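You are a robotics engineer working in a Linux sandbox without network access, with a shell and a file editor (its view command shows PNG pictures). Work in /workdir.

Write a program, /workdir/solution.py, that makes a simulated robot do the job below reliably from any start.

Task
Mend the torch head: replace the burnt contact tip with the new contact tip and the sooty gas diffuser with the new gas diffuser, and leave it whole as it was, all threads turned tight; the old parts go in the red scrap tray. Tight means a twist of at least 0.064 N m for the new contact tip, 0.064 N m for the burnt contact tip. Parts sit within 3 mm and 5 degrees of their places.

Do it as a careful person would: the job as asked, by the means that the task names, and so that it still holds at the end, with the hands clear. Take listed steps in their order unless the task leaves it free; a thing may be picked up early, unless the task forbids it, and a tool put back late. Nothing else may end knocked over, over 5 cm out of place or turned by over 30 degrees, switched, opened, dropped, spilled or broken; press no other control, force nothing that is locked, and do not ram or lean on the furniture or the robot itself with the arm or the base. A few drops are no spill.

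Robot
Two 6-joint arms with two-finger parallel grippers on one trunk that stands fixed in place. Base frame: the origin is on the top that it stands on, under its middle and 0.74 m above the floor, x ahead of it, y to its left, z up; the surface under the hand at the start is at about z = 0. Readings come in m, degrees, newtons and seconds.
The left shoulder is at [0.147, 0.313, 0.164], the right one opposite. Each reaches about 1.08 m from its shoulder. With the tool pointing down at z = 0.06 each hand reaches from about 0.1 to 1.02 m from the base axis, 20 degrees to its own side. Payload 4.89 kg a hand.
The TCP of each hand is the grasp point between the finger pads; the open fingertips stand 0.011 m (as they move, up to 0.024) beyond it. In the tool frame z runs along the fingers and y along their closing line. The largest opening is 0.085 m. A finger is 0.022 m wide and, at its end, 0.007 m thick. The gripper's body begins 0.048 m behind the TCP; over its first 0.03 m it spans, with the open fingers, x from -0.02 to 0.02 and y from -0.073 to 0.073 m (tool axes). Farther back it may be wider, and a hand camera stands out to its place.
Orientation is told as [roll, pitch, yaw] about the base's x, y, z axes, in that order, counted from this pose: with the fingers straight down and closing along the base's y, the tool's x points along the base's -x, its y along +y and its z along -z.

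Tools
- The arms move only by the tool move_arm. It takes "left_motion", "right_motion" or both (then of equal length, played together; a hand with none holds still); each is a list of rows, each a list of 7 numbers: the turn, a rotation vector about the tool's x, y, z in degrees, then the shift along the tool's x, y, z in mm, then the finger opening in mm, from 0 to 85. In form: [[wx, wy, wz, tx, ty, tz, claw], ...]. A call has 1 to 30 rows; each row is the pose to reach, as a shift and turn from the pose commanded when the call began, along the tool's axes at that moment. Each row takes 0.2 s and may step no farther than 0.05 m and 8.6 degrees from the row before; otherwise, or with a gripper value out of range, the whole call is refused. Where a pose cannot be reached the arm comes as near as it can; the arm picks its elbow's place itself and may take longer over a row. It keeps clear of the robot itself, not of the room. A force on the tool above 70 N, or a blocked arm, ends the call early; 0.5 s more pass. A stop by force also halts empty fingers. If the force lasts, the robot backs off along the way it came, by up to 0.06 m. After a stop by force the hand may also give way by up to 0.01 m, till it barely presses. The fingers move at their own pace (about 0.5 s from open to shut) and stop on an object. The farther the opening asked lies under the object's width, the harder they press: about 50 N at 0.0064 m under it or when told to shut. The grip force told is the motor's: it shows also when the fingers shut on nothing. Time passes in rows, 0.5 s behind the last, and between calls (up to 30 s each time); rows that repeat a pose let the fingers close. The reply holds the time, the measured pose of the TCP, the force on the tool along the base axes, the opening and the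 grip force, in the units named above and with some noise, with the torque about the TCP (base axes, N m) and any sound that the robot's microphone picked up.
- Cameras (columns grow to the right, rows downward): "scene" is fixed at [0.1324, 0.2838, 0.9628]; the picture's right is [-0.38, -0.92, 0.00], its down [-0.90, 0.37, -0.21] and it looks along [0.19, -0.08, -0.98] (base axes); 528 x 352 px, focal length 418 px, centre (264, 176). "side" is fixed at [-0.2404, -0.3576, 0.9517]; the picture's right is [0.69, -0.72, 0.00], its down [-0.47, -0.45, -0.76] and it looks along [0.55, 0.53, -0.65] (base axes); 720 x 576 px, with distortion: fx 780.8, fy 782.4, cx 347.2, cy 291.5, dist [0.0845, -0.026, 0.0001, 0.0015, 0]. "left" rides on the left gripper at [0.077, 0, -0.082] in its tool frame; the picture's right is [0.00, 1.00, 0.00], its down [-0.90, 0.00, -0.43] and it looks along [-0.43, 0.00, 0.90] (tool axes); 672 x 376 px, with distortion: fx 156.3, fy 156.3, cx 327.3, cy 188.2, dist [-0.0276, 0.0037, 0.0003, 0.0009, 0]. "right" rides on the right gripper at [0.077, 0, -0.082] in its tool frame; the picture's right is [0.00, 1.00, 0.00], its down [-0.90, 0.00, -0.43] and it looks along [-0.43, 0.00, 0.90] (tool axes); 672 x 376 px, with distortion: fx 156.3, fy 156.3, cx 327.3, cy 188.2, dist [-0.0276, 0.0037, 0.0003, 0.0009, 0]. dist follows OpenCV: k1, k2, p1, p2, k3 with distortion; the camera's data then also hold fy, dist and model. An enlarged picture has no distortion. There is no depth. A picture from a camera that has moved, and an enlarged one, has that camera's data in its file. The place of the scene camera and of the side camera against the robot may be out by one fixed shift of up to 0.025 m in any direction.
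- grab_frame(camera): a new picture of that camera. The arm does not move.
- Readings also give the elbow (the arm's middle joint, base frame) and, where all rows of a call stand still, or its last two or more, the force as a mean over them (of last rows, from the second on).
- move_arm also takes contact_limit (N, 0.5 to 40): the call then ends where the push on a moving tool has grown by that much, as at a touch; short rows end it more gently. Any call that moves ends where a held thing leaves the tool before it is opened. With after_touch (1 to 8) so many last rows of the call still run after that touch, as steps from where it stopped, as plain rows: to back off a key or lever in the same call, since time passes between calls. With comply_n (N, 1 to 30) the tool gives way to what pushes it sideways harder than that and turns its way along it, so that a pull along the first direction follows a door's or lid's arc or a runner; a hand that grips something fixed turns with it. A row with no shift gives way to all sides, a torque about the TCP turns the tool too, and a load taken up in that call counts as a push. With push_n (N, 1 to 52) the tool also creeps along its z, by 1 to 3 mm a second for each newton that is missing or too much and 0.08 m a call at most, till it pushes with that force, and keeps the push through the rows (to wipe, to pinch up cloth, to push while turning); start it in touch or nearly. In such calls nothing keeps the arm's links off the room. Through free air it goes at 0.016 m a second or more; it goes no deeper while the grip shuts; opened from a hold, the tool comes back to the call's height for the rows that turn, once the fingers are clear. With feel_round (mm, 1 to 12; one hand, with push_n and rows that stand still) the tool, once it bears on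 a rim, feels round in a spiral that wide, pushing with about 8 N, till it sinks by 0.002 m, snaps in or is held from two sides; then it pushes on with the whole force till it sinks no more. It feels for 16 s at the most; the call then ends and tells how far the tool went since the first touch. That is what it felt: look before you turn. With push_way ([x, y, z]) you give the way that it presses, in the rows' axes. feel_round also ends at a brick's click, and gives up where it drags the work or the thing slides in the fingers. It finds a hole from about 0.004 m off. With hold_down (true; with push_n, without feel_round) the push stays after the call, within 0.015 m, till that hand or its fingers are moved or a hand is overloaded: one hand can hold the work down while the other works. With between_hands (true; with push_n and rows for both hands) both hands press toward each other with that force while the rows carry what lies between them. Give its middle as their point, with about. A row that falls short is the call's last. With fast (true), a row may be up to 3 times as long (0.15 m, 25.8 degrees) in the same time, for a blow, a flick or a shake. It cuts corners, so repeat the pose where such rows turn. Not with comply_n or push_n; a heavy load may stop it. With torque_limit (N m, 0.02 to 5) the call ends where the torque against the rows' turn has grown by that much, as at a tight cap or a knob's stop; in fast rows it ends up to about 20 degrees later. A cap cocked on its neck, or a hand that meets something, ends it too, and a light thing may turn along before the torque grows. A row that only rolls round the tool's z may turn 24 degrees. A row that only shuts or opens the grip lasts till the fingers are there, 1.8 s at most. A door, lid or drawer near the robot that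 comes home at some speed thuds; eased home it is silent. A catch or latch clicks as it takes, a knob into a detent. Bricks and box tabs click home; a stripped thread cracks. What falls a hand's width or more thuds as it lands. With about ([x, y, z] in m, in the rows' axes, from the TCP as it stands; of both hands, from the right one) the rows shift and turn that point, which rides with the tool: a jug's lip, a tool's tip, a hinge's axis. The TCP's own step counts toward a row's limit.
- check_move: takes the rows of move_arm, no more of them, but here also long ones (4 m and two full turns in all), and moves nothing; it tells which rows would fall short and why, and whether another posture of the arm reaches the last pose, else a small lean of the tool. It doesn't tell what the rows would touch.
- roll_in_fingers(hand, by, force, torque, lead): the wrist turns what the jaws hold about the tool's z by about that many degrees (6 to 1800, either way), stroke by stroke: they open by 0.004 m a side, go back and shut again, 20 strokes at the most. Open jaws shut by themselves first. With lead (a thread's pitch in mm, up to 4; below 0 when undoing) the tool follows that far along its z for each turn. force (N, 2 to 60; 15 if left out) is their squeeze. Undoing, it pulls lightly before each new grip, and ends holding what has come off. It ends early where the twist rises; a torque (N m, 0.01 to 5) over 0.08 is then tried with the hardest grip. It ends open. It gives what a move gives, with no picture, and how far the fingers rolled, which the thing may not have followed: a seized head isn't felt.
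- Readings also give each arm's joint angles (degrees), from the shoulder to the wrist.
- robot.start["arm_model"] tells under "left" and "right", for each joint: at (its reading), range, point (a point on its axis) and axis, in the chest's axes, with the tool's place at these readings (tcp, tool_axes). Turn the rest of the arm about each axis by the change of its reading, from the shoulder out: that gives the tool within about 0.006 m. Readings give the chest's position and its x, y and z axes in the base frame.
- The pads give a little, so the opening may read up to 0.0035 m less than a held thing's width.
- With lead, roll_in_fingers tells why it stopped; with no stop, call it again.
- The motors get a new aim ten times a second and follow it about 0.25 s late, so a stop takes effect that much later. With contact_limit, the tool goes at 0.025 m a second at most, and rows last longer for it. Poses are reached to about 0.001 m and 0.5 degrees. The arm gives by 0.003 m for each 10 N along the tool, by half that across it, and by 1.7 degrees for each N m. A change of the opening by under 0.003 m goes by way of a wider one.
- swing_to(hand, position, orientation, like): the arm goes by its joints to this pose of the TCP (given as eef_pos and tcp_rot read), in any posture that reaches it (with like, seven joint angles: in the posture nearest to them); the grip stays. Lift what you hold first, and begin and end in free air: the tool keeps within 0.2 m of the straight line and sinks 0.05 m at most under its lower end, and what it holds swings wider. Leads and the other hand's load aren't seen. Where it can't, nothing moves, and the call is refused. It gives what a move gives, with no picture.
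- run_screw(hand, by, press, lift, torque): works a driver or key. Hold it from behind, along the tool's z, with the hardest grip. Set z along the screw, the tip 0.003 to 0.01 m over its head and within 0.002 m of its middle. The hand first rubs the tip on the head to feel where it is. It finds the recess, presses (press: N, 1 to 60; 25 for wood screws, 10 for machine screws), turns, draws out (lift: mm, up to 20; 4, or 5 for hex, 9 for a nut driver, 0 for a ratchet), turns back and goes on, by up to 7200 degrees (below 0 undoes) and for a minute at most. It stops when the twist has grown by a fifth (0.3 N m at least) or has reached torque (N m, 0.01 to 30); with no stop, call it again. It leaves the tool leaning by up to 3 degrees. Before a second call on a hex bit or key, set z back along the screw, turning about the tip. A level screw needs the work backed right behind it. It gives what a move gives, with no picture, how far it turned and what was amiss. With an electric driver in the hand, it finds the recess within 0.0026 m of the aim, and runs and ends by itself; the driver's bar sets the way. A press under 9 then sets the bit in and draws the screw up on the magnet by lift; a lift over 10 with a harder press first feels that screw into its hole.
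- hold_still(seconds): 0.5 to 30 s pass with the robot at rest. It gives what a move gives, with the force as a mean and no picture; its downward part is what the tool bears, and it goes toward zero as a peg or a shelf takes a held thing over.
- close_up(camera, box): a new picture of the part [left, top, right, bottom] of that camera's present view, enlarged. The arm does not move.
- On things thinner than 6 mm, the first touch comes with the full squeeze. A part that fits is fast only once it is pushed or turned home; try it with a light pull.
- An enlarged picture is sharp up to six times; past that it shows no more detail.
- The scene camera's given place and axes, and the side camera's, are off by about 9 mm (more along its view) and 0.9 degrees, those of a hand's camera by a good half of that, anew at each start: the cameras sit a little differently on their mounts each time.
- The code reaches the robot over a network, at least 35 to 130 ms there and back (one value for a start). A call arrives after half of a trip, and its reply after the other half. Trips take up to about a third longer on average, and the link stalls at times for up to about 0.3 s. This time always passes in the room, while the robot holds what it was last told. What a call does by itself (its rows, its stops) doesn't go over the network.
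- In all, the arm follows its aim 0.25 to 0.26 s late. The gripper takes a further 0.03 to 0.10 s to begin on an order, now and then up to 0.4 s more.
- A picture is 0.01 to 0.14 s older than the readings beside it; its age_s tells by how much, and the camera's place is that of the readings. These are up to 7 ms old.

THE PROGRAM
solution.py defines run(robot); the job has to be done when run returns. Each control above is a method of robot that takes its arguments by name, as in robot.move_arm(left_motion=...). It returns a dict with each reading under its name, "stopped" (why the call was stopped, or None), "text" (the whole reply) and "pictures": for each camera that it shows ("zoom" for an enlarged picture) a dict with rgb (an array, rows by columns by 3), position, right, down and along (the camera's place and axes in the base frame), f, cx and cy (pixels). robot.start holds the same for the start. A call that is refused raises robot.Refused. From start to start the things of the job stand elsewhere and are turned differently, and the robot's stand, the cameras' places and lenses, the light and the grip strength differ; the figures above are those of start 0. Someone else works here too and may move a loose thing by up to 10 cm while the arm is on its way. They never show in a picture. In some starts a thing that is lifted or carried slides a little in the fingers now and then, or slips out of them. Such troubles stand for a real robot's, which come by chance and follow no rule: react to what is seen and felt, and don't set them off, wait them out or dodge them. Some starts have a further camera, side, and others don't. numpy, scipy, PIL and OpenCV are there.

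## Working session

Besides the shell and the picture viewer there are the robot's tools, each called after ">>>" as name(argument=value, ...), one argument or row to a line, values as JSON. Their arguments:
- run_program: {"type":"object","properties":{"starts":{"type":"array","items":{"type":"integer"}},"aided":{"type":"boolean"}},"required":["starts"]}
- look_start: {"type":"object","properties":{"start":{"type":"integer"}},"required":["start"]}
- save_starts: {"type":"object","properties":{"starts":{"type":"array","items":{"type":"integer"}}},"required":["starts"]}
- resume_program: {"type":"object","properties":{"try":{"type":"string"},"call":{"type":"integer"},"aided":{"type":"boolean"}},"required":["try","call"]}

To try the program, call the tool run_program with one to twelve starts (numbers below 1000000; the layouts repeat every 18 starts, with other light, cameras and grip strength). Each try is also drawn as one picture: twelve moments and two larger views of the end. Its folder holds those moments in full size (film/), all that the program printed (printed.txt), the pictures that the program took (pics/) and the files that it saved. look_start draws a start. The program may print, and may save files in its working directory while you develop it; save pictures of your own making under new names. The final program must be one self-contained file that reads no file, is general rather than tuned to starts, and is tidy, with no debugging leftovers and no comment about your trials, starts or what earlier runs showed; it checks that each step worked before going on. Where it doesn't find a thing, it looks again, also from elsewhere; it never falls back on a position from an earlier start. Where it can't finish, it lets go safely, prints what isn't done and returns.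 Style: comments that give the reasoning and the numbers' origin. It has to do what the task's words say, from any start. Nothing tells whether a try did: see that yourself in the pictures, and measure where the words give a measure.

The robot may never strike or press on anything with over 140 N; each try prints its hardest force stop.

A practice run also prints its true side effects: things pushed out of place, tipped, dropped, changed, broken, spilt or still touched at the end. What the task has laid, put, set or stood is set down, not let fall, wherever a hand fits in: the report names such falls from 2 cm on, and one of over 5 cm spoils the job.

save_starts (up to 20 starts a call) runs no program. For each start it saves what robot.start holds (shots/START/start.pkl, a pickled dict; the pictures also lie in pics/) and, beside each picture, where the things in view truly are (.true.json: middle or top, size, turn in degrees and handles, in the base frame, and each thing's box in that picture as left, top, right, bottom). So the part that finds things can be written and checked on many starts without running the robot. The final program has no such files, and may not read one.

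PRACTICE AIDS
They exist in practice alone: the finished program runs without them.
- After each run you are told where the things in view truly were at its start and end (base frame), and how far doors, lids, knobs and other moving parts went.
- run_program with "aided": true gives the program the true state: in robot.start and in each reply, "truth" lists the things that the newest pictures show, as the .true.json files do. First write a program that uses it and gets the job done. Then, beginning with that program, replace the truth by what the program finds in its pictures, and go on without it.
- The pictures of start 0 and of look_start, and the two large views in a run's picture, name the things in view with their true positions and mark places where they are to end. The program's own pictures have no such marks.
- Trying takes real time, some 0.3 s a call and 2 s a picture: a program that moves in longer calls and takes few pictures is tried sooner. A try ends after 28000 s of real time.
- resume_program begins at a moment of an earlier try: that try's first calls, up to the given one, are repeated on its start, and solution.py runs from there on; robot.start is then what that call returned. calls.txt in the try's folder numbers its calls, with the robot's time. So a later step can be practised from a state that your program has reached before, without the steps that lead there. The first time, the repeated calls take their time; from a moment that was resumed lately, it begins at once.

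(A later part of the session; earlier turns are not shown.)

```bash
cd /workdir && sed -n 86,108p dev/src/b_vision.py; cat dev/src/c_bench.py
```

```text
    def agreement(self, field, points, tangents, shifts):
        """How well the picture's edges run along a model's, for each shift of it (1 at best)."""
        nx, ny = self.across(points, tangents)[1].T
        wanted = np.column_stack([nx * nx - ny * ny, 2 * nx * ny])
        return (sample(field, self.project(points + shifts[:, None])) * wanted).sum(-1).mean(-1)

    def nearest_edges(self, pixels, normals, reach):
        """How far along each normal the picture has an edge, and how sure that is."""
        steps = spread(reach + 1, 0.5)
        lines = pixels[:, None] + steps[:, None] * normals[:, None]
        beside = (normals[:, ::-1] * [1.5, -1.5])[:, None]
        colours = sum(sample(self.fine_contrast, lines + k * beside) for k in (-1, 0, 1)) / 3
        slope, steps = np.linalg.norm(colours[:, 2:] - colours[:, :-2], axis=-1), steps[2:-2]
        before, at, after = slope[:, :-2], slope[:, 1:-1], slope[:, 2:]
        peaks = (at >= before) & (at > after)
        best = (peaks * np.sqrt(at) * np.exp(-(steps / reach) ** 2)).argmax(1)
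        before, at, after = (v[np.arange(len(best)), best] for v in (before, at, after))
        between = np.clip((before - after) / np.minimum(before - 2 * at + after, -1e-6), -1, 1) / 4
        return steps[best] + between, at ** 2 / (at ** 2 + 5.0 ** 2) * peaks.any(1) * self.shows(pixels)

    def fit(self, model, start, leeway, reaches=(5, 3, 2, 2)):
        """Moves a model's edges onto the picture's, to a fraction of a pixel.

# ---------------------------------------------------------------- planning

# A pose of the hand with its cost, the fingers' opening, what they carry there (as in
# hand_model) and the part's pose in them once they are shut.
Option = namedtuple('Option', 'cost pose opening load held')


def block_of_points(xs, ys, zs, spacing):
    return lattice(*(np.linspace(low, high, int((high - low) / spacing) + 2) for low, high in (xs, ys, zs)))


@lru_cache
def hand_model(opening):
    """The fingers and the rest of the hand as (points in the hand's frame, padding).
    The sizes are the robot's data, filled in from pictures of the hand. The fingers
    also take up the room through which they are going to shut."""
    inner, wide = opening / 2, (-PAD_HALF_WIDTH, PAD_HALF_WIDTH)
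    tips = -fingertip(opening - PLAY)
    finger = np.vstack([block_of_points(wide, (inner - PLAY / 2 + 1, inner + 7.5), (tips, -10), 4),
                        block_of_points(wide, (inner, inner + 20), (-9, 15), 8)])
    links = np.vstack([block_of_points((-16, 16), (inner, inner + 37), (18, 48), 12),
                       block_of_points((-17, 17), (0, 70), (51, 78), 12)])
    palm = np.vstack([circle(38, z, 18)[0] for z in range(81, 170, 14)])
    camera = block_of_points((-97, -45), (-20, 20), (62, 102), 13)
    socket = block_of_points((35, 52), (-15, 15), (95, 160), 15)
    return [(np.vstack([finger, finger * [1, -1, 1]]), 0.0),
            (np.vstack([links, links * [1, -1, 1], palm, camera, socket]), 3.0)]


def transformed(pose, axes, shift):
    return Pose(axes @ pose.foot + shift, axes @ pose.axis)


def held_pose(shape, pose, tcp, axes, endwise):
    """A part's pose in the hand's frame once the fingers have shut on its ends or its flanks."""
    pose = transformed(pose, axes.T, -axes.T @ tcp)
    axis = unit(pose.axis * ([0, 1, 0] if endwise else [1, 0, 1]) + 1e-6 * heading(90))
    if shape is DIFFUSER and axis[2] < 0:   # both its ends are alike
        axis = -axis
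    return Pose(shape.centre(pose) * [1, 0, 1] - axis * shape.length / 2, axis)


def span(shape, axis, yaw):
    """The width of a part between the pads of a hand at that yaw."""
    sine = abs(heading(yaw + 90) @ axis)
    cosine = np.sqrt(max(1 - sine ** 2, 1e-6))
    return min(2 * shape.radius * cosine + shape.length * sine,
               2 * (shape.radius + PAD_HALF_WIDTH * sine) / cosine)


def ways_to_rest(held):
    """The tilts of the hand at which the part can be put down, each with the quarter
    turns that it then still lacks to stand on its foot; the fewest first."""
    if abs(held.axis[1]) > 0.5:
        return [(0.0, 1)]
    upright = -np.degrees(np.arctan2(held.axis[0], held.axis[2]))
    ways = [(wrapped(upright - 90 * turns), abs(turns)) for turns in (0, 1, -1, 2)]
    ways = [way for way in ways if TILT_RANGE[0] <= way[0] <= TILT_RANGE[1]]
    # To stand on it, the foot has to stick out past the fingertips' corners.
    tips = lattice((-PAD_HALF_WIDTH, PAD_HALF_WIDTH), [0], [-fingertip(0)])
    sticks_out = ((tips - held.foot) @ held.axis).min() > 3
    return [way for way in ways if way[1] or sticks_out] or ways


def spot_on_pad(depth, tilt, width):
    """The point of the hand's frame that lies depth mm higher than the pads' lowest
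    corner, as far from their edges as it can be."""
    sine, cosine = abs(np.sin(np.radians(tilt))), np.cos(np.radians(tilt))
    inward = min(PAD_HALF_WIDTH, depth / (2 * sine + 1e-9))
    return np.array([np.sign(tilt) * (PAD_HALF_WIDTH - inward), 0,
                     (depth - inward * sine) / cosine - fingertip(width)])


def is_firm(shape, held, width):
    """Whether the pads cover the middle of the part's ends, or a fifth of the line along its flank."""
    if abs(held.axis[1]) > 0.5:
        line = shape.centre(held)[None]
    else:
        line = held.foot + np.linspace(*shape.body, 25)[:, None] * held.axis
    inside = (abs(line[:, 0]) < PAD_HALF_WIDTH - 1) & (line[:, 2] > 1 - fingertip(width))
    return inside.mean() > 0.2


def is_straight(shape, held):
    """Whether the part can go on the torch as it is held. The tip is turned about
    the hand's axis, so it must lie on it; for the others the hand can make up."""
    aside, lean = (1.0, 2.0) if shape is TIP else (6.0, 5.0)
    return (held.axis[2] > np.cos(np.radians(lean)) and abs(held.foot[0]) < aside
            and -3 < -held.foot[2] - shape.grip < 9)


def regrips(shape, held):
    """How often the part has yet to be put down and gripped anew."""
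    return 0 if is_straight(shape, held) else 1 + ways_to_rest(held)[0][1]


def pose_to_put(held, centre, shape, yaw, tilt):
    """The hand pose that brings the centre of the held part to that point."""
    return np.r_[centre - hand_axes(yaw, tilt) @ shape.centre(held), yaw, tilt]


class Bench:
    """What stands on the table, and which poses of the hand keep clear of it."""

    def __init__(self, start, parts):
        self.parts = parts
        self.torch = self.tray = self.block = self.leaflet = self.back = self.plate = None
        self.mount, self.lookalikes, self.bare = [], [], np.zeros((0, 3))
        self.tried = []     # the hand poses of the grips and puts so far
        self.shoulder, other_shoulder = (1000 * np.add(start['arm_model'][side]['point'][0], start['chest position'])
                                         for side in ('right', 'left'))
        # The trunk's pole, the room that the right arm needs round its own base,
        # the trunk's foot, and the left arm up to its shoulder.
        self.robot = [level_box((0, 0, 500), (0, 0, 500), pad=40), level_box(self.shoulder, (0, 0, 240), pad=120),
                      level_box((0, 0, 20), (0, 0, 20), pad=62), level_box(other_shoulder - 80 * UP, (0, 0, 80), pad=85)]

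    def set_torch(self, torch, yaw):
        """Lays out the torch's mount from its axis; x leads away from the label."""
        def box(centre, half, pad=0.0):
            return level_box(torch + turned(yaw) @ centre, half, yaw, pad)
        self.torch, self.plate = torch, box((19, 0, 4), (64, 60, 4))
        bolts = [box((x, y, 7), (0, 0, 0), 7) for x in (-34, 72) for y in (-49, 49)]
        clamp = box((47, 0, 29), (23, 23, 29))
        neck = [box((12, 0, 40), (6, 0, 12), 10), box((0, 0, 80), (0, 0, 35), 13.5)]    # its bend and its stem
        inlet, holder = box((82, 0, 31), (12, 11, 11)), box((0, 0, 130), (0, 0, 10), 6.5)
        label = box((-LABEL_TO_AXIS, 0, PLATE_TOP), (*np.divide(LABEL_SIZE, 2), 0), 2)
        self.mount = [self.plate, clamp, *bolts, *neck, inlet, holder]
        self.lookalikes = [clamp, *bolts, *neck, label]

    def note(self, view):
        """Updates the tray, the block, the leaflet and the bare table from a wide view."""
        self.tray = find_flat(view, TRAY_RED, (90, 110, 22)) or self.tray
        self.block = find_flat(view, WOOD, (40, 40, 14)) or self.block
        front = find_leaflet(view, self.torch)
        if front:
            # It is 300 mm tall and leans back by 27 degrees; 24 is on the safe side.
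            axes = hand_axes(front[1], 24)
            self.leaflet = Box(front[0] + axes @ [40, 0, 150], axes, np.array([40, 215, 150]), 0.0)
            # Beside it stand a wall and another board. Higher than the fingers,
            # the arm keeps in front of the leaflet's slope all along the bench.
            axes = hand_axes(0, 24)
            self.back = Box(front[0] + axes @ [115, 0, 380], axes, np.array([100, 1000, 220]), 0.0)
        like, points = view.from_above(view.likeness(TABLE), 0, self.torch, (260, 340))
        bare = cv2.erode((cv2.medianBlur(like, 5) > 0.05).astype(np.uint8), np.ones((61, 61)), borderValue=0)
        self.bare = np.vstack([self.bare, points[::30, ::30][bare[::30, ::30] > 0]])
        self.bare = np.unique(self.bare, axis=0)

    def masks(self):
        """The known things that have colours like those of the parts."""
        others = [part.shape.box(part.pose) for part in self.parts if part.pose]
        return self.lookalikes + self.robot[2:] + others + ([self.leaflet] if self.leaflet else [])

    def on_torch(self, part):
        return part.pose is not None and part.pose.foot[2] > NOZZLE.seat - 5

    def in_tray(self, part):
        return (part.pose is not None and self.tray is not None
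                and covers(self.tray, part.shape.centre(part.pose), -5))

    def floor_under(self, points):
        floor = np.zeros(np.shape(points)[:-1])
        for box, top in ((self.plate, PLATE_TOP), (self.tray, 4.0), (self.block, 14.0)):
            if box is not None:
                floor = np.where(covers(box, points), top, floor)
        return floor

    def solids(self, without=None):
        """Everything but the table and one part, as boxes."""
        solids = self.robot + self.mount + [box for box in (self.block, self.leaflet, self.back) if box]
        if self.tray:   # its floor is 4 mm thick and its walls 5
            centre, axes, half, _ = self.tray
            solids.append(Box(centre * [1, 1, 0], axes, np.array([*half[:2], 4]), 0.0))
            for side in np.vstack([np.eye(3)[:2], -np.eye(3)[:2]]):
                solids.append(Box(centre + axes @ (side * (half - 2.5)), axes, np.where(side, 2.5, half), 0.0))
        return solids + [part.shape.box(part.pose) for part in self.parts if part.pose and part is not without]

    def bearing(self, wrist):
        """The yaw of the right arm's plane, which passes 134 mm beside the wrist.
        The hand turns 175 degrees to either side of it."""
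        out = (wrist - self.shoulder)[:2]
        return yaw_of(out) - np.degrees(np.arcsin(min(1.0, 134 / np.linalg.norm(out))))

    def yaws(self, point, first=0.0, step=15):
        """The yaws, in steps from the first, that the wrist allows over that point."""
        middle = self.bearing(point)
        yaws = middle + wrapped(first + np.arange(0, 360, step) - middle)
        return yaws[abs(yaws - middle) < 168]

    def wrist(self, pose):
        """Points along the wrist, up to the forearm's end. By the arm's model its joints
        lie 242 mm behind the TCP, 100 mm on from there and 127 mm to the side."""
        back = hand_axes(*pose[3:]) @ UP
        wrist = pose[:3] + 242 * back
        side = heading(self.bearing(wrist) - 90)
        bend = wrist + 100 * unit(np.cross(side, back))
        return np.array([wrist - 55 * back, wrist, (wrist + bend) / 2, bend, bend + 64 * side, bend + 127 * side])

    def reaches(self, pose):
        """Whether upper arm and forearm, 817 mm in all, reach there and can then lift by 100 mm."""
        return np.linalg.norm(self.wrist(pose)[-1] + 100 * UP - self.shoulder) < 812

    def gaps(self, pose, opening, load, solids):
        """How far the fingers, the hand, the load and the wrist (rows) stay from the
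        solids (columns); a last column holds their heights over the table."""
        axes = hand_axes(*pose[3:])
        groups = [(pose[:3] + points @ axes.T, pad) for points, pad in hand_model(round(opening)) + load]
        return np.array([[distance(box, points).min() - pad for box in solids] + [points[:, 2].min() - pad]
                         for points, pad in groups + [(self.wrist(pose), 62.0)]])

    def route(self, start, goal, opening, load):
        """The straight way from start to a pose over the goal, raised where it would
        come within 15 mm of something. It also passes over the height of the tallest
        loose part, since someone may have moved that."""
        def clear(pose):
            gaps = self.gaps(pose, opening, load, solids)
            return gaps[:, len(self.robot):].min() > 15 and gaps[:, -1].min() > NOZZLE.length + 8
        solids, change = self.solids(), goal - start
        count = int(max(np.linalg.norm(change[:3]) / 25, np.linalg.norm(change[3:]) / 7)) + 2
        poses = np.linspace(start, goal, count)
        for pose in poses:
            while not clear(pose):
                pose[2] += 8
        heights = poses[:, 2]   # one hump, with no dips between two things
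        poses[:, 2] = np.minimum(np.maximum.accumulate(heights), np.maximum.accumulate(heights[::-1])[::-1])
        return poses

    def ranked(self, options, solids):
        """Of the options, those in reach that touch nothing, the best first.

        Each like pose that was used before adds 3 to the cost, so that a new try is
        another one. Nearness to each solid adds 4 at 5 mm and 0.3 at 20 mm. That is
        dear to work out, so it is only done for those that may still come first.
        """
        def repeats(pose):
            return sum((abs(pose - old) < (30, 30, 30, 40, 10)).all() for old in self.tried)
        queue = [(option.cost + 3 * repeats(option.pose), index, False) for index, option in enumerate(options)]
        heapq.heapify(queue)
        while queue:
            cost, index, rated = heapq.heappop(queue)
            option = options[index]
            if rated:
                yield option
            elif self.reaches(option.pose):
                gaps = self.gaps(option.pose, option.opening, option.load, solids)
                if gaps.min() > 0.5:
                    nearness = np.exp(-gaps[:, :-1].min(0) / 6).sum() + np.exp(-gaps[1, -1] / 6)
                    heapq.heappush(queue, (cost + 10 * nearness, index, True))

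    def grips(self, part, pose):
        """Ways to grip a loose part that has this pose, the best first.

        A part that is to be mounted has to end up straight in the fingers. A lying
        one is taken with the hand tilted one way and stood up with it tilted the
        other way; each such putting down and gripping anew costs 4. Where there is no
        room to grip it across, it is taken by its ends or, failing that, askew.
        """
        shape, (foot, axis) = part.shape, pose
        centre, standing = shape.centre(pose), abs(axis[2]) > 0.5
        # The pads' lowest corner ends as low as in the straight grip, or just clear of the floor.
        low = centre[2] - shape.half_height(axis) + (shape.grip - fingertip(0) if standing else 1.3)
        options = []
        for yaw in self.yaws(centre, 0.0 if standing else yaw_of(axis)):
            width, skew = span(shape, axis, yaw), abs(heading(yaw + 90) @ axis)
            across = skew < 0.1
            pinch = foot + np.mean(shape.body) * axis if across else centre
            for tilt, aside in product((0, 15, -15, 32, -32, 55), (0, 4, -4, 8, -8)):
                axes = hand_axes(yaw, tilt)
                tcp = pinch + aside * heading(yaw) - axes @ spot_on_pad(pinch[2] - low, tilt, width)
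                held = held_pose(shape, pose, tcp, axes, endwise=not across)
                cost = abs(yaw) / 200 + abs(tilt) / 50 + abs(aside) / 8 + (0 if across else 5 if skew > 0.99 else 12)
                if is_firm(shape, held, width):
                    options.append(Option(cost + (0 if part.scrap else 4 * regrips(shape, held)),
                                          np.r_[tcp, yaw, tilt], min(width + PLAY, MAX_OPENING), [], held))
        return self.ranked(options, self.solids(without=part))

    def free_spots(self, near):
        """Bare spots, each with a cost for lack of room round it and for its distance."""
        room = np.min([distance(box, self.bare + 20 * UP) for box in self.solids()], 0)
        costs = np.maximum(110 - room, 0) / 10 + np.linalg.norm((self.bare - near)[:, :2], axis=1) / 100
        return [(costs[k], self.bare[k]) for k in np.argsort(costs)[:80] if room[k] > 35]

    def tray_spots(self):
        spots = self.tray.centre + lattice(spread(12, 12), spread(24, 12)) @ self.tray.axes.T
        return [(0.0, spot * [1, 1, 0]) for spot in spots]

    def puts(self, part, held, width, spots):
        """Ways to hold the part 2 mm over one of the spots, the best first. A part that
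        is still needed is put only where the next grip can do better than this one."""
        def leads_on(put):
            resting = transformed(held, hand_axes(*put.pose[3:]), put.pose[:3] - 2 * UP)
            grip = next(self.grips(part, resting), None)
            return grip is not None and regrips(shape, grip.held) < max(regrips(shape, held), 1)

        shape, options = part.shape, []
        load = [(shape.surface(held), 0.0)]
        for (cost, spot), (tilt, turns) in product(spots, ways_to_rest(held)):
            for yaw in self.yaws(spot, step=30):
                height = self.floor_under(spot) + shape.half_height(hand_axes(yaw, tilt) @ held.axis) + 2
                pose = pose_to_put(held, spot + height * UP, shape, yaw, tilt)
                total = cost + abs(yaw) / 200 + abs(tilt) / 50 + (0 if part.scrap else 20 * turns)
                options.append(Option(total, pose, width + PLAY, load, held))
        return (put for put in self.ranked(options, self.solids()) if part.scrap or leads_on(put))
```

```bash
cd /workdir && cat dev/src/d_arm.py
```

```text
# ---------------------------------------------------------------- moving


class Arm:
    """One arm, moved by poses in the base frame."""

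    def __init__(self, robot, side):
        self.robot, self.side = robot, side
        self.width = None   # that of the part in the fingers
        self.squeezing = False
        self.read(robot.start)
        self.claw = min(self.opening, MAX_OPENING)

    def read(self, reply):
        def reading(name):
            return np.array(reply[f'{self.side}_{name}'], float)
        roll, tilt, yaw = reading('tcp_rot')
        joints = reading('joint angles')
        rough = joints[0] - joints[-1]  # the joints tell which turn of the wrist the yaw is on
        self.pose = np.r_[1000 * reading('eef_pos'), rough + wrapped(yaw - rough), tilt]
        self.tcp, self.axes = self.pose[:3], hand_axes(yaw, tilt, roll)
        self.opening, self.twist = 1000 * float(reading('opening')), reading('torque')[2]
        # A held part reads up to 3.5 mm under its width; empty fingers go 12 mm under it.
        if self.width and ('left the tool' in (reply['stopped'] or '') or self.opening < self.width - 4.5):
            self.width = None
            raise Setback('the part has slipped out of the fingers')

    def rows(self, poses):
        """The rows for these poses. The tool's x and z are the hand's, reversed."""
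        rows, turn = [], np.zeros(3)
        for pose in poses:
            short = Rotation.from_matrix(self.axes.T @ hand_axes(*pose[3:])).as_rotvec(degrees=True)
            turn = min(short, short - 360 * unit(short), key=lambda way: np.linalg.norm(way - turn))
            row = np.r_[turn, self.axes.T @ (pose[:3] - self.tcp)] * [-1, 1, -1, -1, 1, -1]
            rows.append([*row.tolist(), self.claw])
        return rows

    def send(self, rows, **options):
        """Plays the rows. Returns whether a limit among the options ended them."""
        try:
            reply = self.robot.move_arm(**{self.side + '_motion': rows}, **options)
        except self.robot.Refused as why:
            raise Setback(f'a move was refused: {why}')
        self.read(reply)
        if reply['stopped'] and not options:
            raise Setback(reply['stopped'])
        return bool(reply['stopped'])

    def rest(self, seconds=0.5):
        self.read(self.robot.hold_still(seconds=seconds))

    def can_follow(self, poses):
        some = [poses[k] for k in np.unique(np.linspace(0, len(poses) - 1, 12).astype(int))]
        return 'every row is in reach' in self.robot.check_move(**{self.side + '_motion': self.rows(some)})['text']

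    def follow(self, waypoints, step=40.0, **options):
        """Goes through the waypoints, step mm and 7 degrees a row at the most."""
        poses = [self.pose]
        for goal in waypoints:
            change = goal - poses[-1]
            count = int(max(np.linalg.norm(change[:3]) / step, np.linalg.norm(change[3:]) / 7.01)) + 1
            poses.extend(np.linspace(poses[-1], goal, count + 1)[1:])
        for first in range(1, len(poses), 20):
            piece = poses[first:first + 20]
            if self.send(self.rows(piece), **options):
                return True
            if np.linalg.norm(self.tcp - piece[-1][:3]) > 10:
                raise Setback('the arm fell short of its aim')
        return False

    def at_height(self, z):
        return np.r_[self.tcp[:2], z, self.pose[3:]]

    def settle(self, goal):
        """A long move ends a millimetre or two off; a correction or two leave half of one."""
        for _ in range(8):
            off = goal - self.pose
            if np.hypot(*off[:2]) < 0.55 and abs(off[2]) < 1.0 and abs(off[3:]).max() < 0.7:
                break
            self.follow([self.pose + 0.8 * off])

    def lower(self, z, step, force=4.0):
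        """Goes straight down to z. Returns whether it touched something first."""
        return self.follow([self.at_height(z)], step, contact_limit=force)

    def stay(self, count, **options):
        return self.send([[0, 0, 0, 0, 0, 0, self.claw]] * count, **options)

    def feel_round(self):
        """Bears lightly on a rim and feels round for the hole."""
        self.stay(3, push_n=6, feel_round=2)

    def roll(self, degrees, rate, lead=0.0, **options):
        """Turns the hand about its own axis, clockwise from above, rate degrees a row,
        and goes down by lead mm a turn."""
        turns = np.linspace(0, degrees, int(np.ceil(abs(degrees) / rate)) + 1)[1:].tolist()
        return self.send([[0, 0, turn, 0, 0, lead * turn / 360, self.claw] for turn in turns], **options)

    def comes_up(self, pull):
        """Aims that many mm higher, which pulls with 3 N for each, and tells whether
        the part came along. If it held, the pull is taken off again."""
        before = self.tcp[2]
        self.send([[0, 0, 0, 0, 0, -min(k, pull), self.claw] for k in range(1, pull + 3)])
        if self.tcp[2] - before > pull / 2:
            return True
        self.send([[0, 0, 0, 0, 0, pull, self.claw]])
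        return False

    def open(self, opening):
        self.width, self.squeezing, self.claw = None, False, float(min(opening, MAX_OPENING))
        self.stay(2)

    def grip(self, width):
        self.squeezing, self.claw = True, float(max(width - SQUEEZE, 0))
        self.stay(4)
        if self.opening < width - 3.5:
            raise Setback(f'the fingers shut to {self.opening:.1f} mm on a part of {width:.0f} mm')
        self.width = width


def park(arm, base):
    """Swings the left arm round its base to behind it: its shoulder and hand would
    stand in the right hand's way over the tray. 420 mm high it clears all on the table."""
    out = arm.tcp - base
    first, radius = yaw_of(out), np.hypot(*out[:2])
    poses = []
    for share in np.linspace(0, 1, 21)[1:]:
        turn = share * (142 - first)
        place = base + np.interp(share, (0, 0.33, 0.75, 1), (radius, 400, 400, 500)) * heading(first + turn)
        poses.append(np.array([*place[:2], arm.tcp[2] + share * (420 - arm.tcp[2]), arm.pose[3] + turn, 0]))
    arm.follow(poses, 45)


class Camera:
    """The hand camera of an arm."""

    def __init__(self, arm):
        picture = arm.robot.start['pictures'][arm.side]
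        self.arm, self.white = arm, None
        self.size = np.array(picture['rgb'].shape[1::-1])
        self.focal, self.middle = picture['f'], np.array([picture['cx'], picture['cy']])
        self.mount = (arm.axes.T @ (1000 * np.array(picture['position']) - arm.tcp),
                      np.array([picture[axis] for axis in ('right', 'down', 'along')]) @ arm.axes)

    def look(self, point, zoom, own_frame=False):
        """An enlarged view round a point of the base frame or of the hand's own."""
        arm = self.arm
        arm.rest()
        tcp, axes = (np.zeros(3), np.eye(3)) if own_frame else (arm.tcp, arm.axes)
        seen = self.mount[1] @ (axes.T @ (point - tcp) - self.mount[0])
        half = self.size / (2 * zoom)
        middle = np.clip(self.middle + self.focal * seen[:2] / max(seen[2], 1), half, self.size - half)
        box = np.round(np.r_[middle - half, middle + half]).astype(int).tolist()
        picture = arm.robot.close_up(camera=arm.side, box=box)['pictures']['zoom']
        return View(picture, tcp, axes, self.mount, self.white)

    def look_ahead(self):
        """The widest view without the fingers in it: its middle lies straight under the camera."""
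        return self.look(self.arm.tcp + self.arm.axes @ (self.mount[0] - 400 * UP), 2)
```

```bash
cd /workdir && cat dev/src/e_job.py
```

```text
# ---------------------------------------------------------------- the job

# Hand poses from which to look over the table. The first shows all that the arm
# works on; the others look behind the torch and further out.
LOOKOUTS = [(340, 120, 400, 0, 0), (440, -40, 340, 0, 0), (440, 290, 340, 0, 0),
            (300, 100, 380, 180, 0), (330, -60, 380, 90, 0), (330, 260, 380, -90, 0)]
STROKE = 240.0  # one turn of the wrist: 30 rows of 8 degrees, well inside its 350


def is_seen(match, met=0.5):
    return match.met > met and match.likeness > 0.15


class Job:
    def __init__(self, robot):
        self.robot = robot
        self.arm = Arm(robot, 'right')
        self.camera = Camera(self.arm)
        self.nozzle = Part('nozzle', NOZZLE, STEEL)
        self.old_diffuser = Part('sooty diffuser', DIFFUSER, SOOT, scrap=True)
        self.old_tip = Part('burnt tip', TIP, BURNT, scrap=True)
        self.new_diffuser = Part('new diffuser', DIFFUSER, CERAMIC)
        self.new_tip = Part('new tip', TIP, COPPER)
        self.bench = Bench(robot.start, [self.nozzle, self.old_diffuser, self.old_tip,
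                                         self.new_diffuser, self.new_tip])
        self.part = self.held = None    # what is in the fingers, and its pose in the hand's frame

    # -- getting about

    def route(self, goal):
        load = [(self.part.shape.surface(self.held), 0.0)] if self.part else []
        return self.bench.route(self.arm.pose, np.array(goal, float), self.arm.opening, load)

    def travel(self, goal):
        """Goes to the goal, or as far down towards it as is clear of everything."""
        self.arm.follow(self.route(goal), 26 if self.part else 45)

    def first_in_reach(self, options):
        for option in islice(options, 40):
            if self.arm.can_follow([*self.route(option.pose), option.pose]):
                return option
        raise Setback('the hand finds no room there')

    def come_down(self, goal):
        """From over the goal to the goal, gently, lining up on the last 25 mm."""
        for z, step in ((goal[2] + 25, 5), (goal[2], 2.5)):
            self.arm.settle(np.r_[goal[:2], self.arm.tcp[2], goal[3:]])
            if z < self.arm.tcp[2] and self.arm.lower(z, step) and self.arm.tcp[2] > z + 1.5:
                raise Setback('the hand met something on its way down')

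    def rise(self):
        """Straight up until all is clear; slowly at first, while still close to things."""
        top = self.route(self.arm.pose)[0]
        self.arm.follow([self.arm.at_height(min(self.arm.tcp[2] + 10, top[2]))], 2.5)
        self.arm.follow([top], 6)

    def look_over(self, point, yaw, aheads=(0, 60, 120)):
        """Brings the camera over a point, from the side nearest that yaw on which nothing
        stands in the line of sight. The hand is one of aheads beyond the point: the
        camera sees 140 mm back, and so also where the hand has no room."""
        def poses():
            turns = sorted(self.bench.yaws(point, yaw, 45), key=lambda other: abs(other - yaw))
            for ahead, turn in product(aheads, turns):
                pose = self.route(np.r_[point + ahead * heading(turn) + 70 * UP, turn, 0])[-1]
                sight = np.linspace(point, pose[:3] + turned(turn) @ self.camera.mount[0], 30)[4:]
                if min(distance(box, sight).min() for box in self.bench.mount) > 8:
                    yield Option(0, pose, self.arm.opening, [], self.held)
        self.travel(self.first_in_reach(poses()).pose)

    # -- finding things

    def clear_the_way(self):
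        park(Arm(self.robot, 'left'), self.bench.robot[-1].centre * [1, 1, 0])

    def measure_torch(self):
        """Finds the torch by its label, then measures it and the camera's mount."""
        for lookout in LOOKOUTS:
            self.travel(lookout)
            view = self.camera.look_ahead()
            labels = find_labels(view, view.aim(), (260, 400))
            if labels:
                break
        else:
            raise Setback('the torch is not in view')
        label = labels[0]
        self.set_torch(np.r_[label[:2], 0] + LABEL_TO_AXIS * heading(label[2]), label[2])
        views = []
        for shift, yaw in (((0, -70, 290), 0), ((0, 0, 232), 80), ((0, 0, 232), -80), ((0, 0, 232), 0)):
            self.travel(np.r_[self.bench.torch + turned(label[2]) @ shift, label[2] + yaw, 0])
            views.append(self.camera.look(self.bench.torch + 120 * UP, 3))
        self.camera.mount, label, top = calibrate(views, self.camera.mount, label)
        self.camera.white = np.max([white_of(view, label) for view in views], 0)
        self.set_torch(top * [1, 1, 0], label[2])

    def set_torch(self, torch, yaw):
        self.bench.set_torch(torch, yaw)
        for part in (self.nozzle, self.old_diffuser, self.old_tip):
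            part.pose = Pose(torch + part.shape.seat * UP, UP)

    def survey(self, parts):
        """Looks over the table, from one place after another, until the tray, the leaflet and
        these parts are found. What looks like a part from afar is enlarged to make sure."""
        for lookout in LOOKOUTS:
            self.travel(lookout)
            view = self.camera.look_ahead()
            self.bench.note(view)
            for part in parts:
                for place in likely_places(view, part, self.bench.torch, self.bench.masks())[:4]:
                    if part.pose is None:
                        self.look_for(part, place, 6)
            lost = [part.name for part in parts if part.pose is None] + ([] if self.bench.tray else ['tray'])
            if self.bench.leaflet and not lost:
                break
        if lost:
            raise NotFound('not found: ' + ', '.join(lost))

    def take_stock(self):
        self.survey([self.new_tip, self.new_diffuser])

    def look_for(self, part, place, zoom):
        match = match_resting(self.camera.look(place, zoom), part, place, self.bench.floor_under)
        part.pose = match.pose if is_seen(match) else None

    def look_on_torch(self, part):
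        torch, seat = self.bench.torch, part.shape.seat
        self.travel(np.r_[torch + 220 * UP, 0, 0])
        match = match_on_torch(self.camera.look(torch + 152 * UP, 4), part, torch)
        # Seen from above, a height is good to 2.5 mm: what shows that near its seat is on it.
        height = seat if abs(match.pose.foot[2] - seat) < 3.5 else match.pose.foot[2]
        part.pose = Pose(torch + height * UP, UP) if is_seen(match, 0.56) else None

    def find(self, part):
        """Makes sure of the part's place with a close look; searches if it is not there."""
        self.empty_the_hand()
        if part.pose is None or self.bench.on_torch(part):
            self.look_on_torch(part)
            if part.pose:
                return
        for yaw in (0, 90, -90):
            if part.pose is None:
                self.survey([part])
            centre = part.shape.centre(part.pose)
            self.look_over(centre, yaw)
            self.look_for(part, centre, 4)
            if part.pose:
                return
        raise Setback(f'the {part.name} does not show from close by')

    def find_tray(self):
        """A new look at the tray, which someone may have moved."""
        last = self.bench.tray
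        if last:
            self.look_over(last.centre + 100 * UP, 0, aheads=(55, 110))
            self.bench.tray = None
            self.bench.note(self.camera.look_ahead())
        if self.bench.tray is None:
            self.survey([])

    def check_grip(self):
        """Sees whether a part that points along the fingers has slid in them. The picture
        is good to 1 mm, so a smaller shift than that counts as none."""
        shape, held = self.part.shape, self.held
        if held.axis[2] > 0.99:
            view = self.camera.look(held.foot + 0.6 * shape.length * UP, 3, own_frame=True)
            match = match_in_hand(view, self.part, held)
            if match.met > 0.4 and abs(match.pose.foot[2] - held.foot[2]) > 1.2:
                self.held = Pose(np.r_[held.foot[:2], match.pose.foot[2]], held.axis)

    # -- taking and leaving things

    def grip(self, part):
        shape, arm = part.shape, self.arm
        arm.grip(2 * shape.radius)
        self.held = held_pose(shape, part.pose, arm.tcp, arm.axes, endwise=arm.opening > 2 * shape.radius + 2)
        self.part, part.pose = part, None

    def release(self):
        self.part.pose = transformed(self.held, self.arm.axes, self.arm.tcp)
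        self.part = self.held = None
        self.arm.open(self.arm.opening + PLAY)

    def pick_up(self, part):
        """Ends with the part in the fingers and lifted clear, wherever it was."""
        if self.part is not part:
            self.find(part)
            self.take(part)

    def take(self, part):
        if self.bench.on_torch(part):
            self.take_from_torch(part)
            return
        _, goal, opening, _, _ = self.first_in_reach(self.bench.grips(part, part.pose))
        self.bench.tried.append(goal)
        self.arm.open(opening)
        self.travel(goal)
        self.come_down(goal)
        self.arm.settle(goal)
        self.grip(part)
        self.rise()

    def put_down(self, spots):
        """Lowers the part on one of the spots until it touches, and only then lets go."""
        part = self.part
        goal = self.first_in_reach(self.bench.puts(part, self.held, self.arm.opening, spots)).pose
        self.bench.tried.append(goal)
        centre = goal[:3] + hand_axes(*goal[3:]) @ part.shape.centre(self.held)
        self.travel(goal)
        self.check_grip()
        goal = pose_to_put(self.held, centre, part.shape, *goal[3:])
        self.come_down(goal + [0, 0, 10, 0, 0])    # a part held across the fingers may have slid that far
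        if not self.arm.lower(goal[2] - 8, 1, force=3):
            raise Setback(f'there is no floor under the {part.name}')
        self.release()
        self.rise()

    def empty_the_hand(self):
        if self.part:
            self.put_down(self.bench.free_spots(self.arm.tcp))

    def set_aside(self, part):
        self.pick_up(part)
        self.empty_the_hand()

    def shows_in_tray(self, part):
        self.find_tray()
        self.find(part)
        return self.bench.in_tray(part)

    def scrap(self, part):
        """Ends once the part is seen inside the tray."""
        if self.part is not part:
            if self.shows_in_tray(part):
                return
            self.take(part)
        self.find_tray()
        self.put_down(self.bench.tray_spots())
        if not self.shows_in_tray(part):
            raise Setback(f'the {part.name} is not in the tray')

    # -- at the torch

    def take_off(self, part):
        if self.part is not part:
            self.find(part)
            if self.bench.on_torch(part):
                self.take_from_torch(part)

    def take_from_torch(self, part):
        shape, arm = part.shape, self.arm
        arm.open(2 * shape.radius + PLAY)
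        if shape is TIP:
            self.unscrew(part)
        else:
            goal = np.r_[part.pose.foot + shape.grip * UP, 0, 0]
            self.travel(goal)
            self.come_down(goal)
            arm.settle(goal)
            self.grip(part)
        self.draw_off()

    def draw_off(self):
        """Lifts the held part along the torch's axis until its foot is over the tip's
        point. Short steps keep it in line; the nozzle lets go at about 12 N."""
        arm = self.arm
        arm.follow([arm.at_height(arm.tcp[2] + 10)], 2)
        arm.follow([arm.at_height(max(TIP.seat + TIP.length + 6 - self.held.foot[2], arm.tcp[2]))], 4)

    def stroke_start(self, way):
        """The pose in which to grip a tip on its thread for a stroke clockwise (1) or back (-1).
        The thread takes it through 6 mm, so one height serves for all strokes."""
        torch = self.bench.torch
        height = (TIP.seat + THREAD_START) / 2 + TIP.grip
        return np.r_[torch + height * UP, self.bench.bearing(torch) + way * STROKE / 2, 0]

    def regrip(self, tip, way):
        """Lets go of a tip on its thread, turns the wrist back and grips it again."""
        start = self.stroke_start(way)
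        self.release()
        self.arm.roll(self.arm.pose[3] - start[3], 24)
        self.arm.settle(start)
        self.grip(tip)

    def unscrew(self, tip):
        """Stroke by stroke, with a light pull before each new grip: once the tip is
        off its thread it would fall over if it were let go."""
        arm, start = self.arm, self.stroke_start(-1)
        self.travel(start)
        self.come_down(start)
        arm.settle(start)
        self.grip(tip)
        for _ in range(10):     # the thread has four turns, or six strokes
            arm.roll(-STROKE, 16, PITCH)
            if arm.comes_up(3):
                return
            self.regrip(tip, -1)
        self.release()
        raise Setback(f'the {tip.name} does not come off its thread')

    def bring_to_torch(self, part, yaw):
        """Ends with the part straight in the fingers and in line over the torch. Returns
        a function that gives the hand pose for any height of the part's foot."""
        shape, torch = part.shape, self.bench.torch

        def pose_for(height):
            tilt = 0.0 if shape is TIP else ways_to_rest(self.held)[0][0]
            return np.r_[torch + height * UP - hand_axes(yaw, tilt) @ self.held.foot, yaw, tilt]

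        for _ in range(5):
            self.pick_up(part)
            if is_straight(shape, self.held):
                self.travel(pose_for(HOLDER_TOP))
                self.check_grip()
            if is_straight(shape, self.held):
                return pose_for
            self.empty_the_hand()
        raise Setback(f'the {part.name} does not sit straight in the fingers')

    def foot_height(self):
        return transformed(self.held, self.arm.axes, self.arm.tcp).foot[2]

    def push_to(self, height, step, force=4.0):
        """Lowers the held part's foot towards that height, until it meets that force."""
        self.arm.lower(self.arm.tcp[2] - self.foot_height() + height, step, force)

    def start_over(self, why):
        """The part may sit askew in the fingers: it is put down, to be gripped anew."""
        self.draw_off()
        self.empty_the_hand()
        raise Setback(why)

    def slide_down(self):
        """Lowers the diffuser or the nozzle until it bears near its seat. The rims on which
        it can catch lie 18 mm or more over that; there the hand feels round for the fit."""
        seat = self.part.shape.seat
        for _ in range(5):
            self.push_to(seat - 5, 1.5)
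            if self.foot_height() < seat + 9:
                return
            self.arm.feel_round()
        self.start_over(f'the {self.part.name} does not go on')

    def let_go_and_check(self, part):
        """Leaves the part on the torch and sees that it sits at its proper height."""
        self.release()
        self.rise()
        self.look_on_torch(part)
        if part.pose is None or part.pose.foot[2] != part.shape.seat:
            raise Setback(f'the {part.name} is not home')

    def screw_in(self, tip):
        arm = self.arm
        pose_for = self.bring_to_torch(tip, self.stroke_start(1)[3])
        self.come_down(pose_for(HOLDER_TOP + 3))
        arm.settle(pose_for(HOLDER_TOP + 3))
        self.push_to(THREAD_START - 4, 1)
        if self.foot_height() > (THREAD_START + HOLDER_TOP) / 2:    # it stands on the mouth's rim
            arm.feel_round()
        arm.send([[0, 0, 0, 0, 0, 1.5, arm.claw]])     # about 4 N, for the thread to bite
        arm.roll(STROKE, 8, PITCH, torque_limit=0.1)
        if arm.comes_up(3):
            self.start_over('the thread has not caught')
        for _ in range(10):
            self.regrip(tip, 1)
            if self.tighten():
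                self.let_go_and_check(tip)
                return
        self.release()
        raise Setback(f'the {tip.name} does not come tight')

    def tighten(self):
        """One stroke; tells whether the tip is tight. The twist builds up over the last 30
        degrees, so the stroke stops at its first rise and goes on in measured steps."""
        arm = self.arm
        end = arm.pose[3] - STROKE
        while arm.pose[3] > end + 4 and arm.roll(min(arm.pose[3] - end, STROKE), 8, PITCH, torque_limit=0.06):
            twists = [0.0, 0.0]
            for _ in range(14):
                arm.roll(3, 3)
                twists.append(arm.twist)
                if np.mean(twists[-3:]) >= TIGHT:
                    print(f'the new tip is tight at {np.mean(twists[-3:]):.2f} N m')
                    return True
        return False

    def put_over_tip(self, part):
        """Slides the diffuser or the nozzle down the torch to its seat."""
        pose_for = self.bring_to_torch(part, 0.0)
        over = pose_for(TIP.seat + TIP.length + 3)
        self.come_down(over)
        self.arm.settle(over)
        self.slide_down()
        if part.shape is NOZZLE:
            self.click_home()
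        self.let_go_and_check(part)

    def click_home(self):
        """The nozzle clicks on at up to 10 N and holds 12 N: a pull of half that tests it."""
        for force in (14, 20, 26):
            self.push_to(NOZZLE.seat - force / 2, 1, force)
            if not self.arm.comes_up(2):
                return
        self.start_over('the nozzle does not click on')

    # -- the whole

    def recover(self):
        """After a setback: gets the hand clear, with the part if it still holds it."""
        if self.arm.width is None:
            self.part = self.held = None
            if self.arm.squeezing:
                self.arm.open(max(self.arm.opening, self.arm.claw + SQUEEZE) + PLAY)
        self.rise()

    def attempt(self, name, action, *parts):
        """Does a step, again after each setback. Tells whether it worked."""
        used = 0
        while used < TRIES:
            try:
                if used:
                    self.recover()
                action(*parts)
                return True
            except Setback as why:
                print(f'{name}: {why}')
                used += why.tries
        return False

    def clear_the_hand(self):
        self.recover()
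        self.empty_the_hand()
        self.travel(LOOKOUTS[0])


def run(robot):
    job = Job(robot)
    scrapping = [('put the sooty diffuser in the tray', job.scrap, job.old_diffuser),
                 ('put the burnt tip in the tray', job.scrap, job.old_tip)]
    steps = [('move the left arm aside', job.clear_the_way),
             ('find the torch', job.measure_torch),
             ('find the new parts and the tray', job.take_stock),
             ('pull the nozzle off', job.take_off, job.nozzle),
             ('set the nozzle aside', job.set_aside, job.nozzle),
             ('take the sooty diffuser off', job.take_off, job.old_diffuser),
             scrapping[0],
             ('unscrew the burnt tip', job.take_off, job.old_tip),
             scrapping[1],
             ('screw the new tip in', job.screw_in, job.new_tip),
             ('put the new diffuser on', job.put_over_tip, job.new_diffuser),
             ('click the nozzle on', job.put_over_tip, job.nozzle)]
    undone = []
    for index, step in enumerate(steps):
        if not job.attempt(*step):
            job.attempt('let go safely', job.clear_the_hand)
            if step not in scrapping:   # the torch can be mended even with an old part astray
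                undone = steps[index:]
                break
    # The tray may have been moved since: the old parts count only if they are in it now.
    undone += [step for step in scrapping if step not in undone and not job.attempt(*step)]
    job.attempt('move the hand clear', job.clear_the_hand)
    for step in undone:
        print('not done:', step[0])
    if not undone:
        print('done: the torch head is mended and the old parts are in the tray')
```

```bash
cd /workdir && cat /tmp/sub.py && cat dev/chain.py && cat dev/harness.py && cat dev/drops.py && cat dev/build.py && cat /tmp/L.sh /tmp/D.sh
```

```text
V='/workdir/dev/src/b_vision.py'; B='/workdir/dev/src/c_bench.py'; J='/workdir/dev/src/e_job.py'; H='/workdir/dev/src/a_head.py'; A='/workdir/dev/src/d_arm.py'
def sub(f,a,b):
    s=open(f).read(); assert s.count(a)==1,(f,a,s.count(a)); open(f,'w').write(s.replace(a,b))
def between(f,a,b,new):
    s=open(f).read(); assert s.count(a)==1,(a,s.count(a)); i=s.index(a); j=s.index(b,i+1) if b else len(s); open(f,'w').write(s[:i]+new+s[j:])
"""planner only: drop a part at random, count the grips until it is straight in the fingers"""
import sys; sys.path.insert(0,'/workdir/dev')
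from off import *
from collections import Counter
cv2.setNumThreads(1)
rng=np.random.default_rng(int(sys.argv[1])); N=int(sys.argv[2]); res=Counter(); out=[]; T=[]
def drop(b,part):
    sh=part.shape; sol=b.solids(without=part)
    while True:
        c=b.torch+np.r_[rng.normal(0,80,2),0]; ax=heading(rng.uniform(0,360)); c[2]=b.floor_under(c)+sh.radius
        def ok(c):
            p=Pose(c-ax*sh.length/2,ax); pts=sh.surface(p)+0.3*UP
            return min(distance(x,pts).min() for x in sol)>0 and distance(b.leaflet,pts).min()>0 and (c-b.leaflet.centre)@b.leaflet.axes[:,0]<0
        if not ok(c): continue
        if rng.random()<.4:   # rolls until it meets something
            d=np.cross(UP,ax)*rng.choice([-1,1]); f=b.floor_under(c)
            for k in range(120):
                if not ok(c+d) or b.floor_under(c+d)!=f: break
                c=c+d
        return Pose(c-ax*sh.length/2,ax)
for it in range(N):
    run=RUNS[rng.integers(len(RUNS))]
    S,m,white,b=quick(run); P=parts(); s=[x for x in S if x['tag']=='survey2'][0]; b.note(mk(s,m,white)); b.parts=list(P.values())
    for nm in ('new gas diffuser','new contact tip'):
        c=1000*np.array(tr(s,nm)['centre']); P[nm].pose=Pose(c-UP*P[nm].shape.length/2,UP)
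    for nm,part in P.items():
        keep=part.pose; part.pose=drop(b,part); first=part.pose; steps=[]; t=time.time()
        for k in range(6):
            g=next(b.grips(part,part.pose),None)
            if g is None: steps.append('NOGRIP'); break
            held,w,g=g.held,g.opening-PLAY,g.pose; sk=abs(heading(g[3]+90)@part.pose.axis); part.pose=None
            steps.append(('E' if sk>.99 else 'S' if sk>.1 else 'g'))
            if not part.scrap and is_straight(part.shape,held): break
            p=next(b.puts(part,held,w,b.tray_spots() if part.scrap else b.free_spots(g[:3])),None)
            if p is None: steps.append('NOPUT'); break
            p=p.pose; steps.append('p')
            if part.scrap: break
            q=transformed(held,hand_axes(*p[3:]),p[:3]-2*UP); part.pose=q
        c=part.shape.centre(first); loc=(c-b.torch)@b.plate.axes
        res[('scrap' if part.scrap else 'new',''.join(steps))]+=1; T.append(time.time()-t)
        if 'NO' in steps[-1] or len(steps)>5: print(run,part.name,'at',loc.round(),'dir',round(yaw_of(first.axis@b.plate.axes)),steps,flush=True)
        out.append((run,part.name,first,steps)); part.pose=keep
for k,v in sorted(res.items()): print(v,k)
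print('time mean %.1f max %.1f'%(np.mean(T),max(T)))
# ======== development harness (not part of the program)
import time as _time, pickle as _pickle, traceback as _tb
np.set_printoptions(precision=1, suppress=True, linewidth=200)
_LOG = open('log.txt', 'w'); _IMS = []; _STATE = dict(truth=None, t=0.0, job=None, shots=[])
_NAMES = {'nozzle': 'shroud nozzle', 'sooty diffuser': 'sooty gas diffuser', 'burnt tip': 'burnt contact tip',
          'new diffuser': 'new gas diffuser', 'new tip': 'new contact tip'}
HOOKS = []; LIMIT = [1600]
def _log(*a):
    print(*a, file=_LOG, flush=True)
def _true(name):
    for t in _STATE['truth'] or []:
        if t['name'] == _NAMES.get(name, name) and 'centre' in t: return t
class _Proxy:
    def __init__(self, robot): self._r = robot; self.start = robot.start; self.Refused = robot.Refused
    def __getattr__(self, name):
        f = getattr(self._r, name)
        def call(**k):
            if _STATE['t'] > LIMIT[0]: raise KeyboardInterrupt('too long')
            for h in HOOKS: k = h(self._r, name, k) or k
            try: r = f(**k)
            except self.Refused as e:
                _log('   REFUSED', name, e); raise
            if r.get('truth'): _STATE['truth'] = r['truth']
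            if 'time' in r: _STATE['t'] = r['time']
            if name in ('move_arm',) and 'right_motion' in k:
                o = {a: b for a, b in k.items() if a != 'right_motion'}; rows = k['right_motion']
                heard = [l for l in r['text'].split('\n') if 'heard' in l or 'felt' in l.lower() or 'feel' in l.lower()]
                _log(f"   {r['time']:.1f} mv{len(rows)}", np.array(rows[-1]), o or '', '->', 1000 * np.array(r['right_eef_pos']), np.array(r['right_tcp_rot']),
                     'F', np.array(r['right_contact_force']), 'T%.2f' % r['right_torque'][2], 'o%.1f g%.0f' % (1000 * r['right_opening'], r['right_grip_force']), (r['stopped'] or '')[:60], str(heard)[:200] if heard else '')
            elif name == 'check_move':
                if 'every row is in reach' not in r['text']: _log('   check:', r['text'][:200].replace('\n', ' '))
            elif name == 'hold_still':
                _log(f"   {r['time']:.1f} rest F", np.array(r['right_contact_force']), 'T%.2f' % r['right_torque'][2])
            return r
        return call
def _draw(v, part, pose, txt):
    P, T = part.shape.outline(pose, v.eye); P = pose.foot + P @ frame_along(pose.axis).T
    uv = v.project(P); c = (uv.max(0) + uv.min(0)) / 2; h = int(max(np.ptp(uv, axis=0)) / 2 * 1.3 + 10); sc = 240 / (2 * h)
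    M = np.array([[sc, 0, -(c[0] - h) * sc], [0, sc, -(c[1] - h) * sc]], float)
    im = np.clip(cv2.warpAffine(v.rgb, M, (240, 240), flags=cv2.INTER_CUBIC) * 1.35, 0, 255).astype(np.uint8)
    for p in uv @ M[:, :2].T + M[:, 2]: cv2.circle(im, (int(p[0] * 16), int(p[1] * 16)), 10, (0, 255, 0), -1, cv2.LINE_AA, 4)
    cv2.putText(im, txt, (2, 12), 0, 0.42, (255, 255, 0), 1)
    return im
def _wrap_match(name):
    f = globals()[name]
    def g(view, part, *a):
        t = _time.time(); m = f(view, part, *a); c = part.shape.centre(m.pose); T = _true(part.name); err = ''
        if T:
            arm = _STATE['job'].arm; w = arm.tcp + arm.axes @ c if name == 'match_in_hand' else c
            err = f"err {w - 1000 * np.array(T['centre'])} tilt {T.get('tilt')}"
        _log(f"  {name} #{len(_IMS)} shot{len(_STATE['shots']) - 1} {part.name} met {m.met:.2f} like {m.likeness:.2f} c {c} axis {np.array2string(m.pose.axis, precision=2)} {err} ({_time.time() - t:.1f}s)")
        _IMS.append(_draw(view, part, m.pose, f'{len(_IMS)} {part.name} {m.met:.2f} {m.likeness:.2f}'))
        return m
    globals()[name] = g
for _n in ('match_resting', 'match_on_torch', 'match_in_hand'): _wrap_match(_n)
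def _wrap_method(cls, name):
    f = getattr(cls, name)
    def g(self, *a, **k):
        _STATE['job'] = self
        _log(f"{'== ' if name == 'attempt' else ' '}{name}", *[getattr(x, 'name', x) for x in a if isinstance(x, (str, Part, int))], f"t={_STATE['t']:.0f}")
        t = _time.time()
        try: r = f(self, *a, **k)
        except Setback as e:
            if not getattr(e, 'logged', False): _log('  SETBACK', e); e.logged = True
            raise
        if name == 'first_in_reach': _log('  chose', r.pose, 'open %.0f cost %.1f' % (r.opening, r.cost), f'({_time.time() - t:.1f}s)')
        if name == 'grip': _log('  held', self.held.foot, np.array2string(self.held.axis, precision=2), 'o%.1f' % self.arm.opening)
        if name in ('measure_torch', 'survey', 'find_tray'):
            b = self.bench; _log('  bench torch', b.torch, 'tray', b.tray and (b.tray.centre, round(yaw_of(b.tray.axes[:, 0]))), 'block', b.block and b.block.centre, 'leaflet', b.leaflet and b.leaflet.centre, 'bare', len(b.bare))
        return r
    setattr(cls, name, g)
for _n in ('attempt measure_torch survey find find_tray take put_down grip release unscrew screw_in tighten put_over_tip click_home recover first_in_reach start_over slide_down').split(): _wrap_method(Job, _n)
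_look = Camera.look
def _look2(self, *a, **k):
    v = _look(self, *a, **k)
    _STATE['shots'].append(dict(rgb=cv2.imencode('.png', v.rgb.astype(np.uint8))[1], f=v.focal, middle=v.middle, tcp=v.tcp.copy(), hand=v.hand, mount=self.mount, white=self.white, truth=_STATE['truth'], t=_STATE['t'], args=a))
    return v
Camera.look = _look2
_run = run
def run(robot):
    t = _time.time()
    try: _run(_Proxy(robot))
    except (Exception, KeyboardInterrupt):
        _log(_tb.format_exc()); print(_tb.format_exc())
    finally:
        print(f"sim {_STATE['t']:.0f} s, real {_time.time() - t:.0f} s, {len(_STATE['shots'])} pictures")
        job = _STATE['job']
        _pickle.dump(dict(shots=_STATE['shots'], torch=job.bench.torch, yaw=job.bench.plate and yaw_of(job.bench.plate.axes[:, 0])), open('shots.pkl', 'wb'))
        if _IMS:
            while len(_IMS) % 8: _IMS.append(np.zeros_like(_IMS[0]))
            cv2.imwrite('matches.png', np.vstack([np.hstack(_IMS[i:i + 8]) for i in range(0, len(_IMS), 8)])[:, :, ::-1])
# ======== development only: lets every part fall once while it is carried
LIMIT[0] = 2600
_DROP = dict(rng=None, left={}, wait={})
def _drop_hook(robot, name, k):
    job = _STATE['job']
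    if _DROP['rng'] is None:
        _DROP['rng'] = np.random.default_rng(int(robot.start['pictures']['right']['rgb'].sum()))
        _DROP['left'] = {n: 1 for n in _NAMES}
    rng = _DROP['rng']
    if name != 'move_arm' or not job or not job.part or len(k) > 1 or 'right_motion' not in k: return
    rows, part = k['right_motion'], job.part.name
    moving = np.hypot(*rows[-1][3:5]) > 30 and len(rows) > 4
    if moving and _DROP['left'][part] and (part != 'nozzle' or rng.random() < 0.5 or job.new_tip.pose and job.bench.on_torch(job.new_tip)):
        _DROP['left'][part] -= 1
        j = int(rng.integers(0, len(rows) - 3))
        rows = [list(r) for r in rows]
        for r in rows[j:j + 2]: r[6] = min(85, job.arm.opening + 8)
        _log(f'  INJECTED drop of the {part} in row {j} of {len(rows)}')
        return dict(k, right_motion=rows[:j + 4])
HOOKS.append(_drop_hook)
import sys,glob
src=''.join(open(f).read() for f in sorted(glob.glob('/workdir/dev/src/*.py')))
open('/workdir/dev/sol.py','w').write(src)
if len(sys.argv)>1:
    out=src
    if sys.argv[1]!='clean':
        for f in sys.argv[1:]: out+='\n\n'+open('/workdir/dev/'+f).read()
    open('/workdir/solution.py','w').write(out)
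print(len(src.split('\n')),'lines')
#!/bin/bash
# outline of a run's log
grep -v "^   " /workdir/runs/$1/log.txt | grep -v -E "first_in|  bench|^ (release|pick_up|tighten|find_tray|take|recover|grip (burnt|new) tip)|held .* o1[12]\.[0-9]$|match_in_hand" | sed 's/  */ /g; s/match_resting/mr/; s/match_on_torch/mt/; s/ axis / /' | cut -c1-130
#!/bin/bash
# detail of a run's log between two sim times
awk -v a=$2 -v b=$3 '/^   [0-9]/{t=$1} t>=a && t<=b' /workdir/runs/$1/log.txt | sed 's/  */ /g' | sed "s/{'torque_limit': /TL/; s/{'contact_limit': /CL/; s/(right hand)//" | cut -c1-${4:-175}
```

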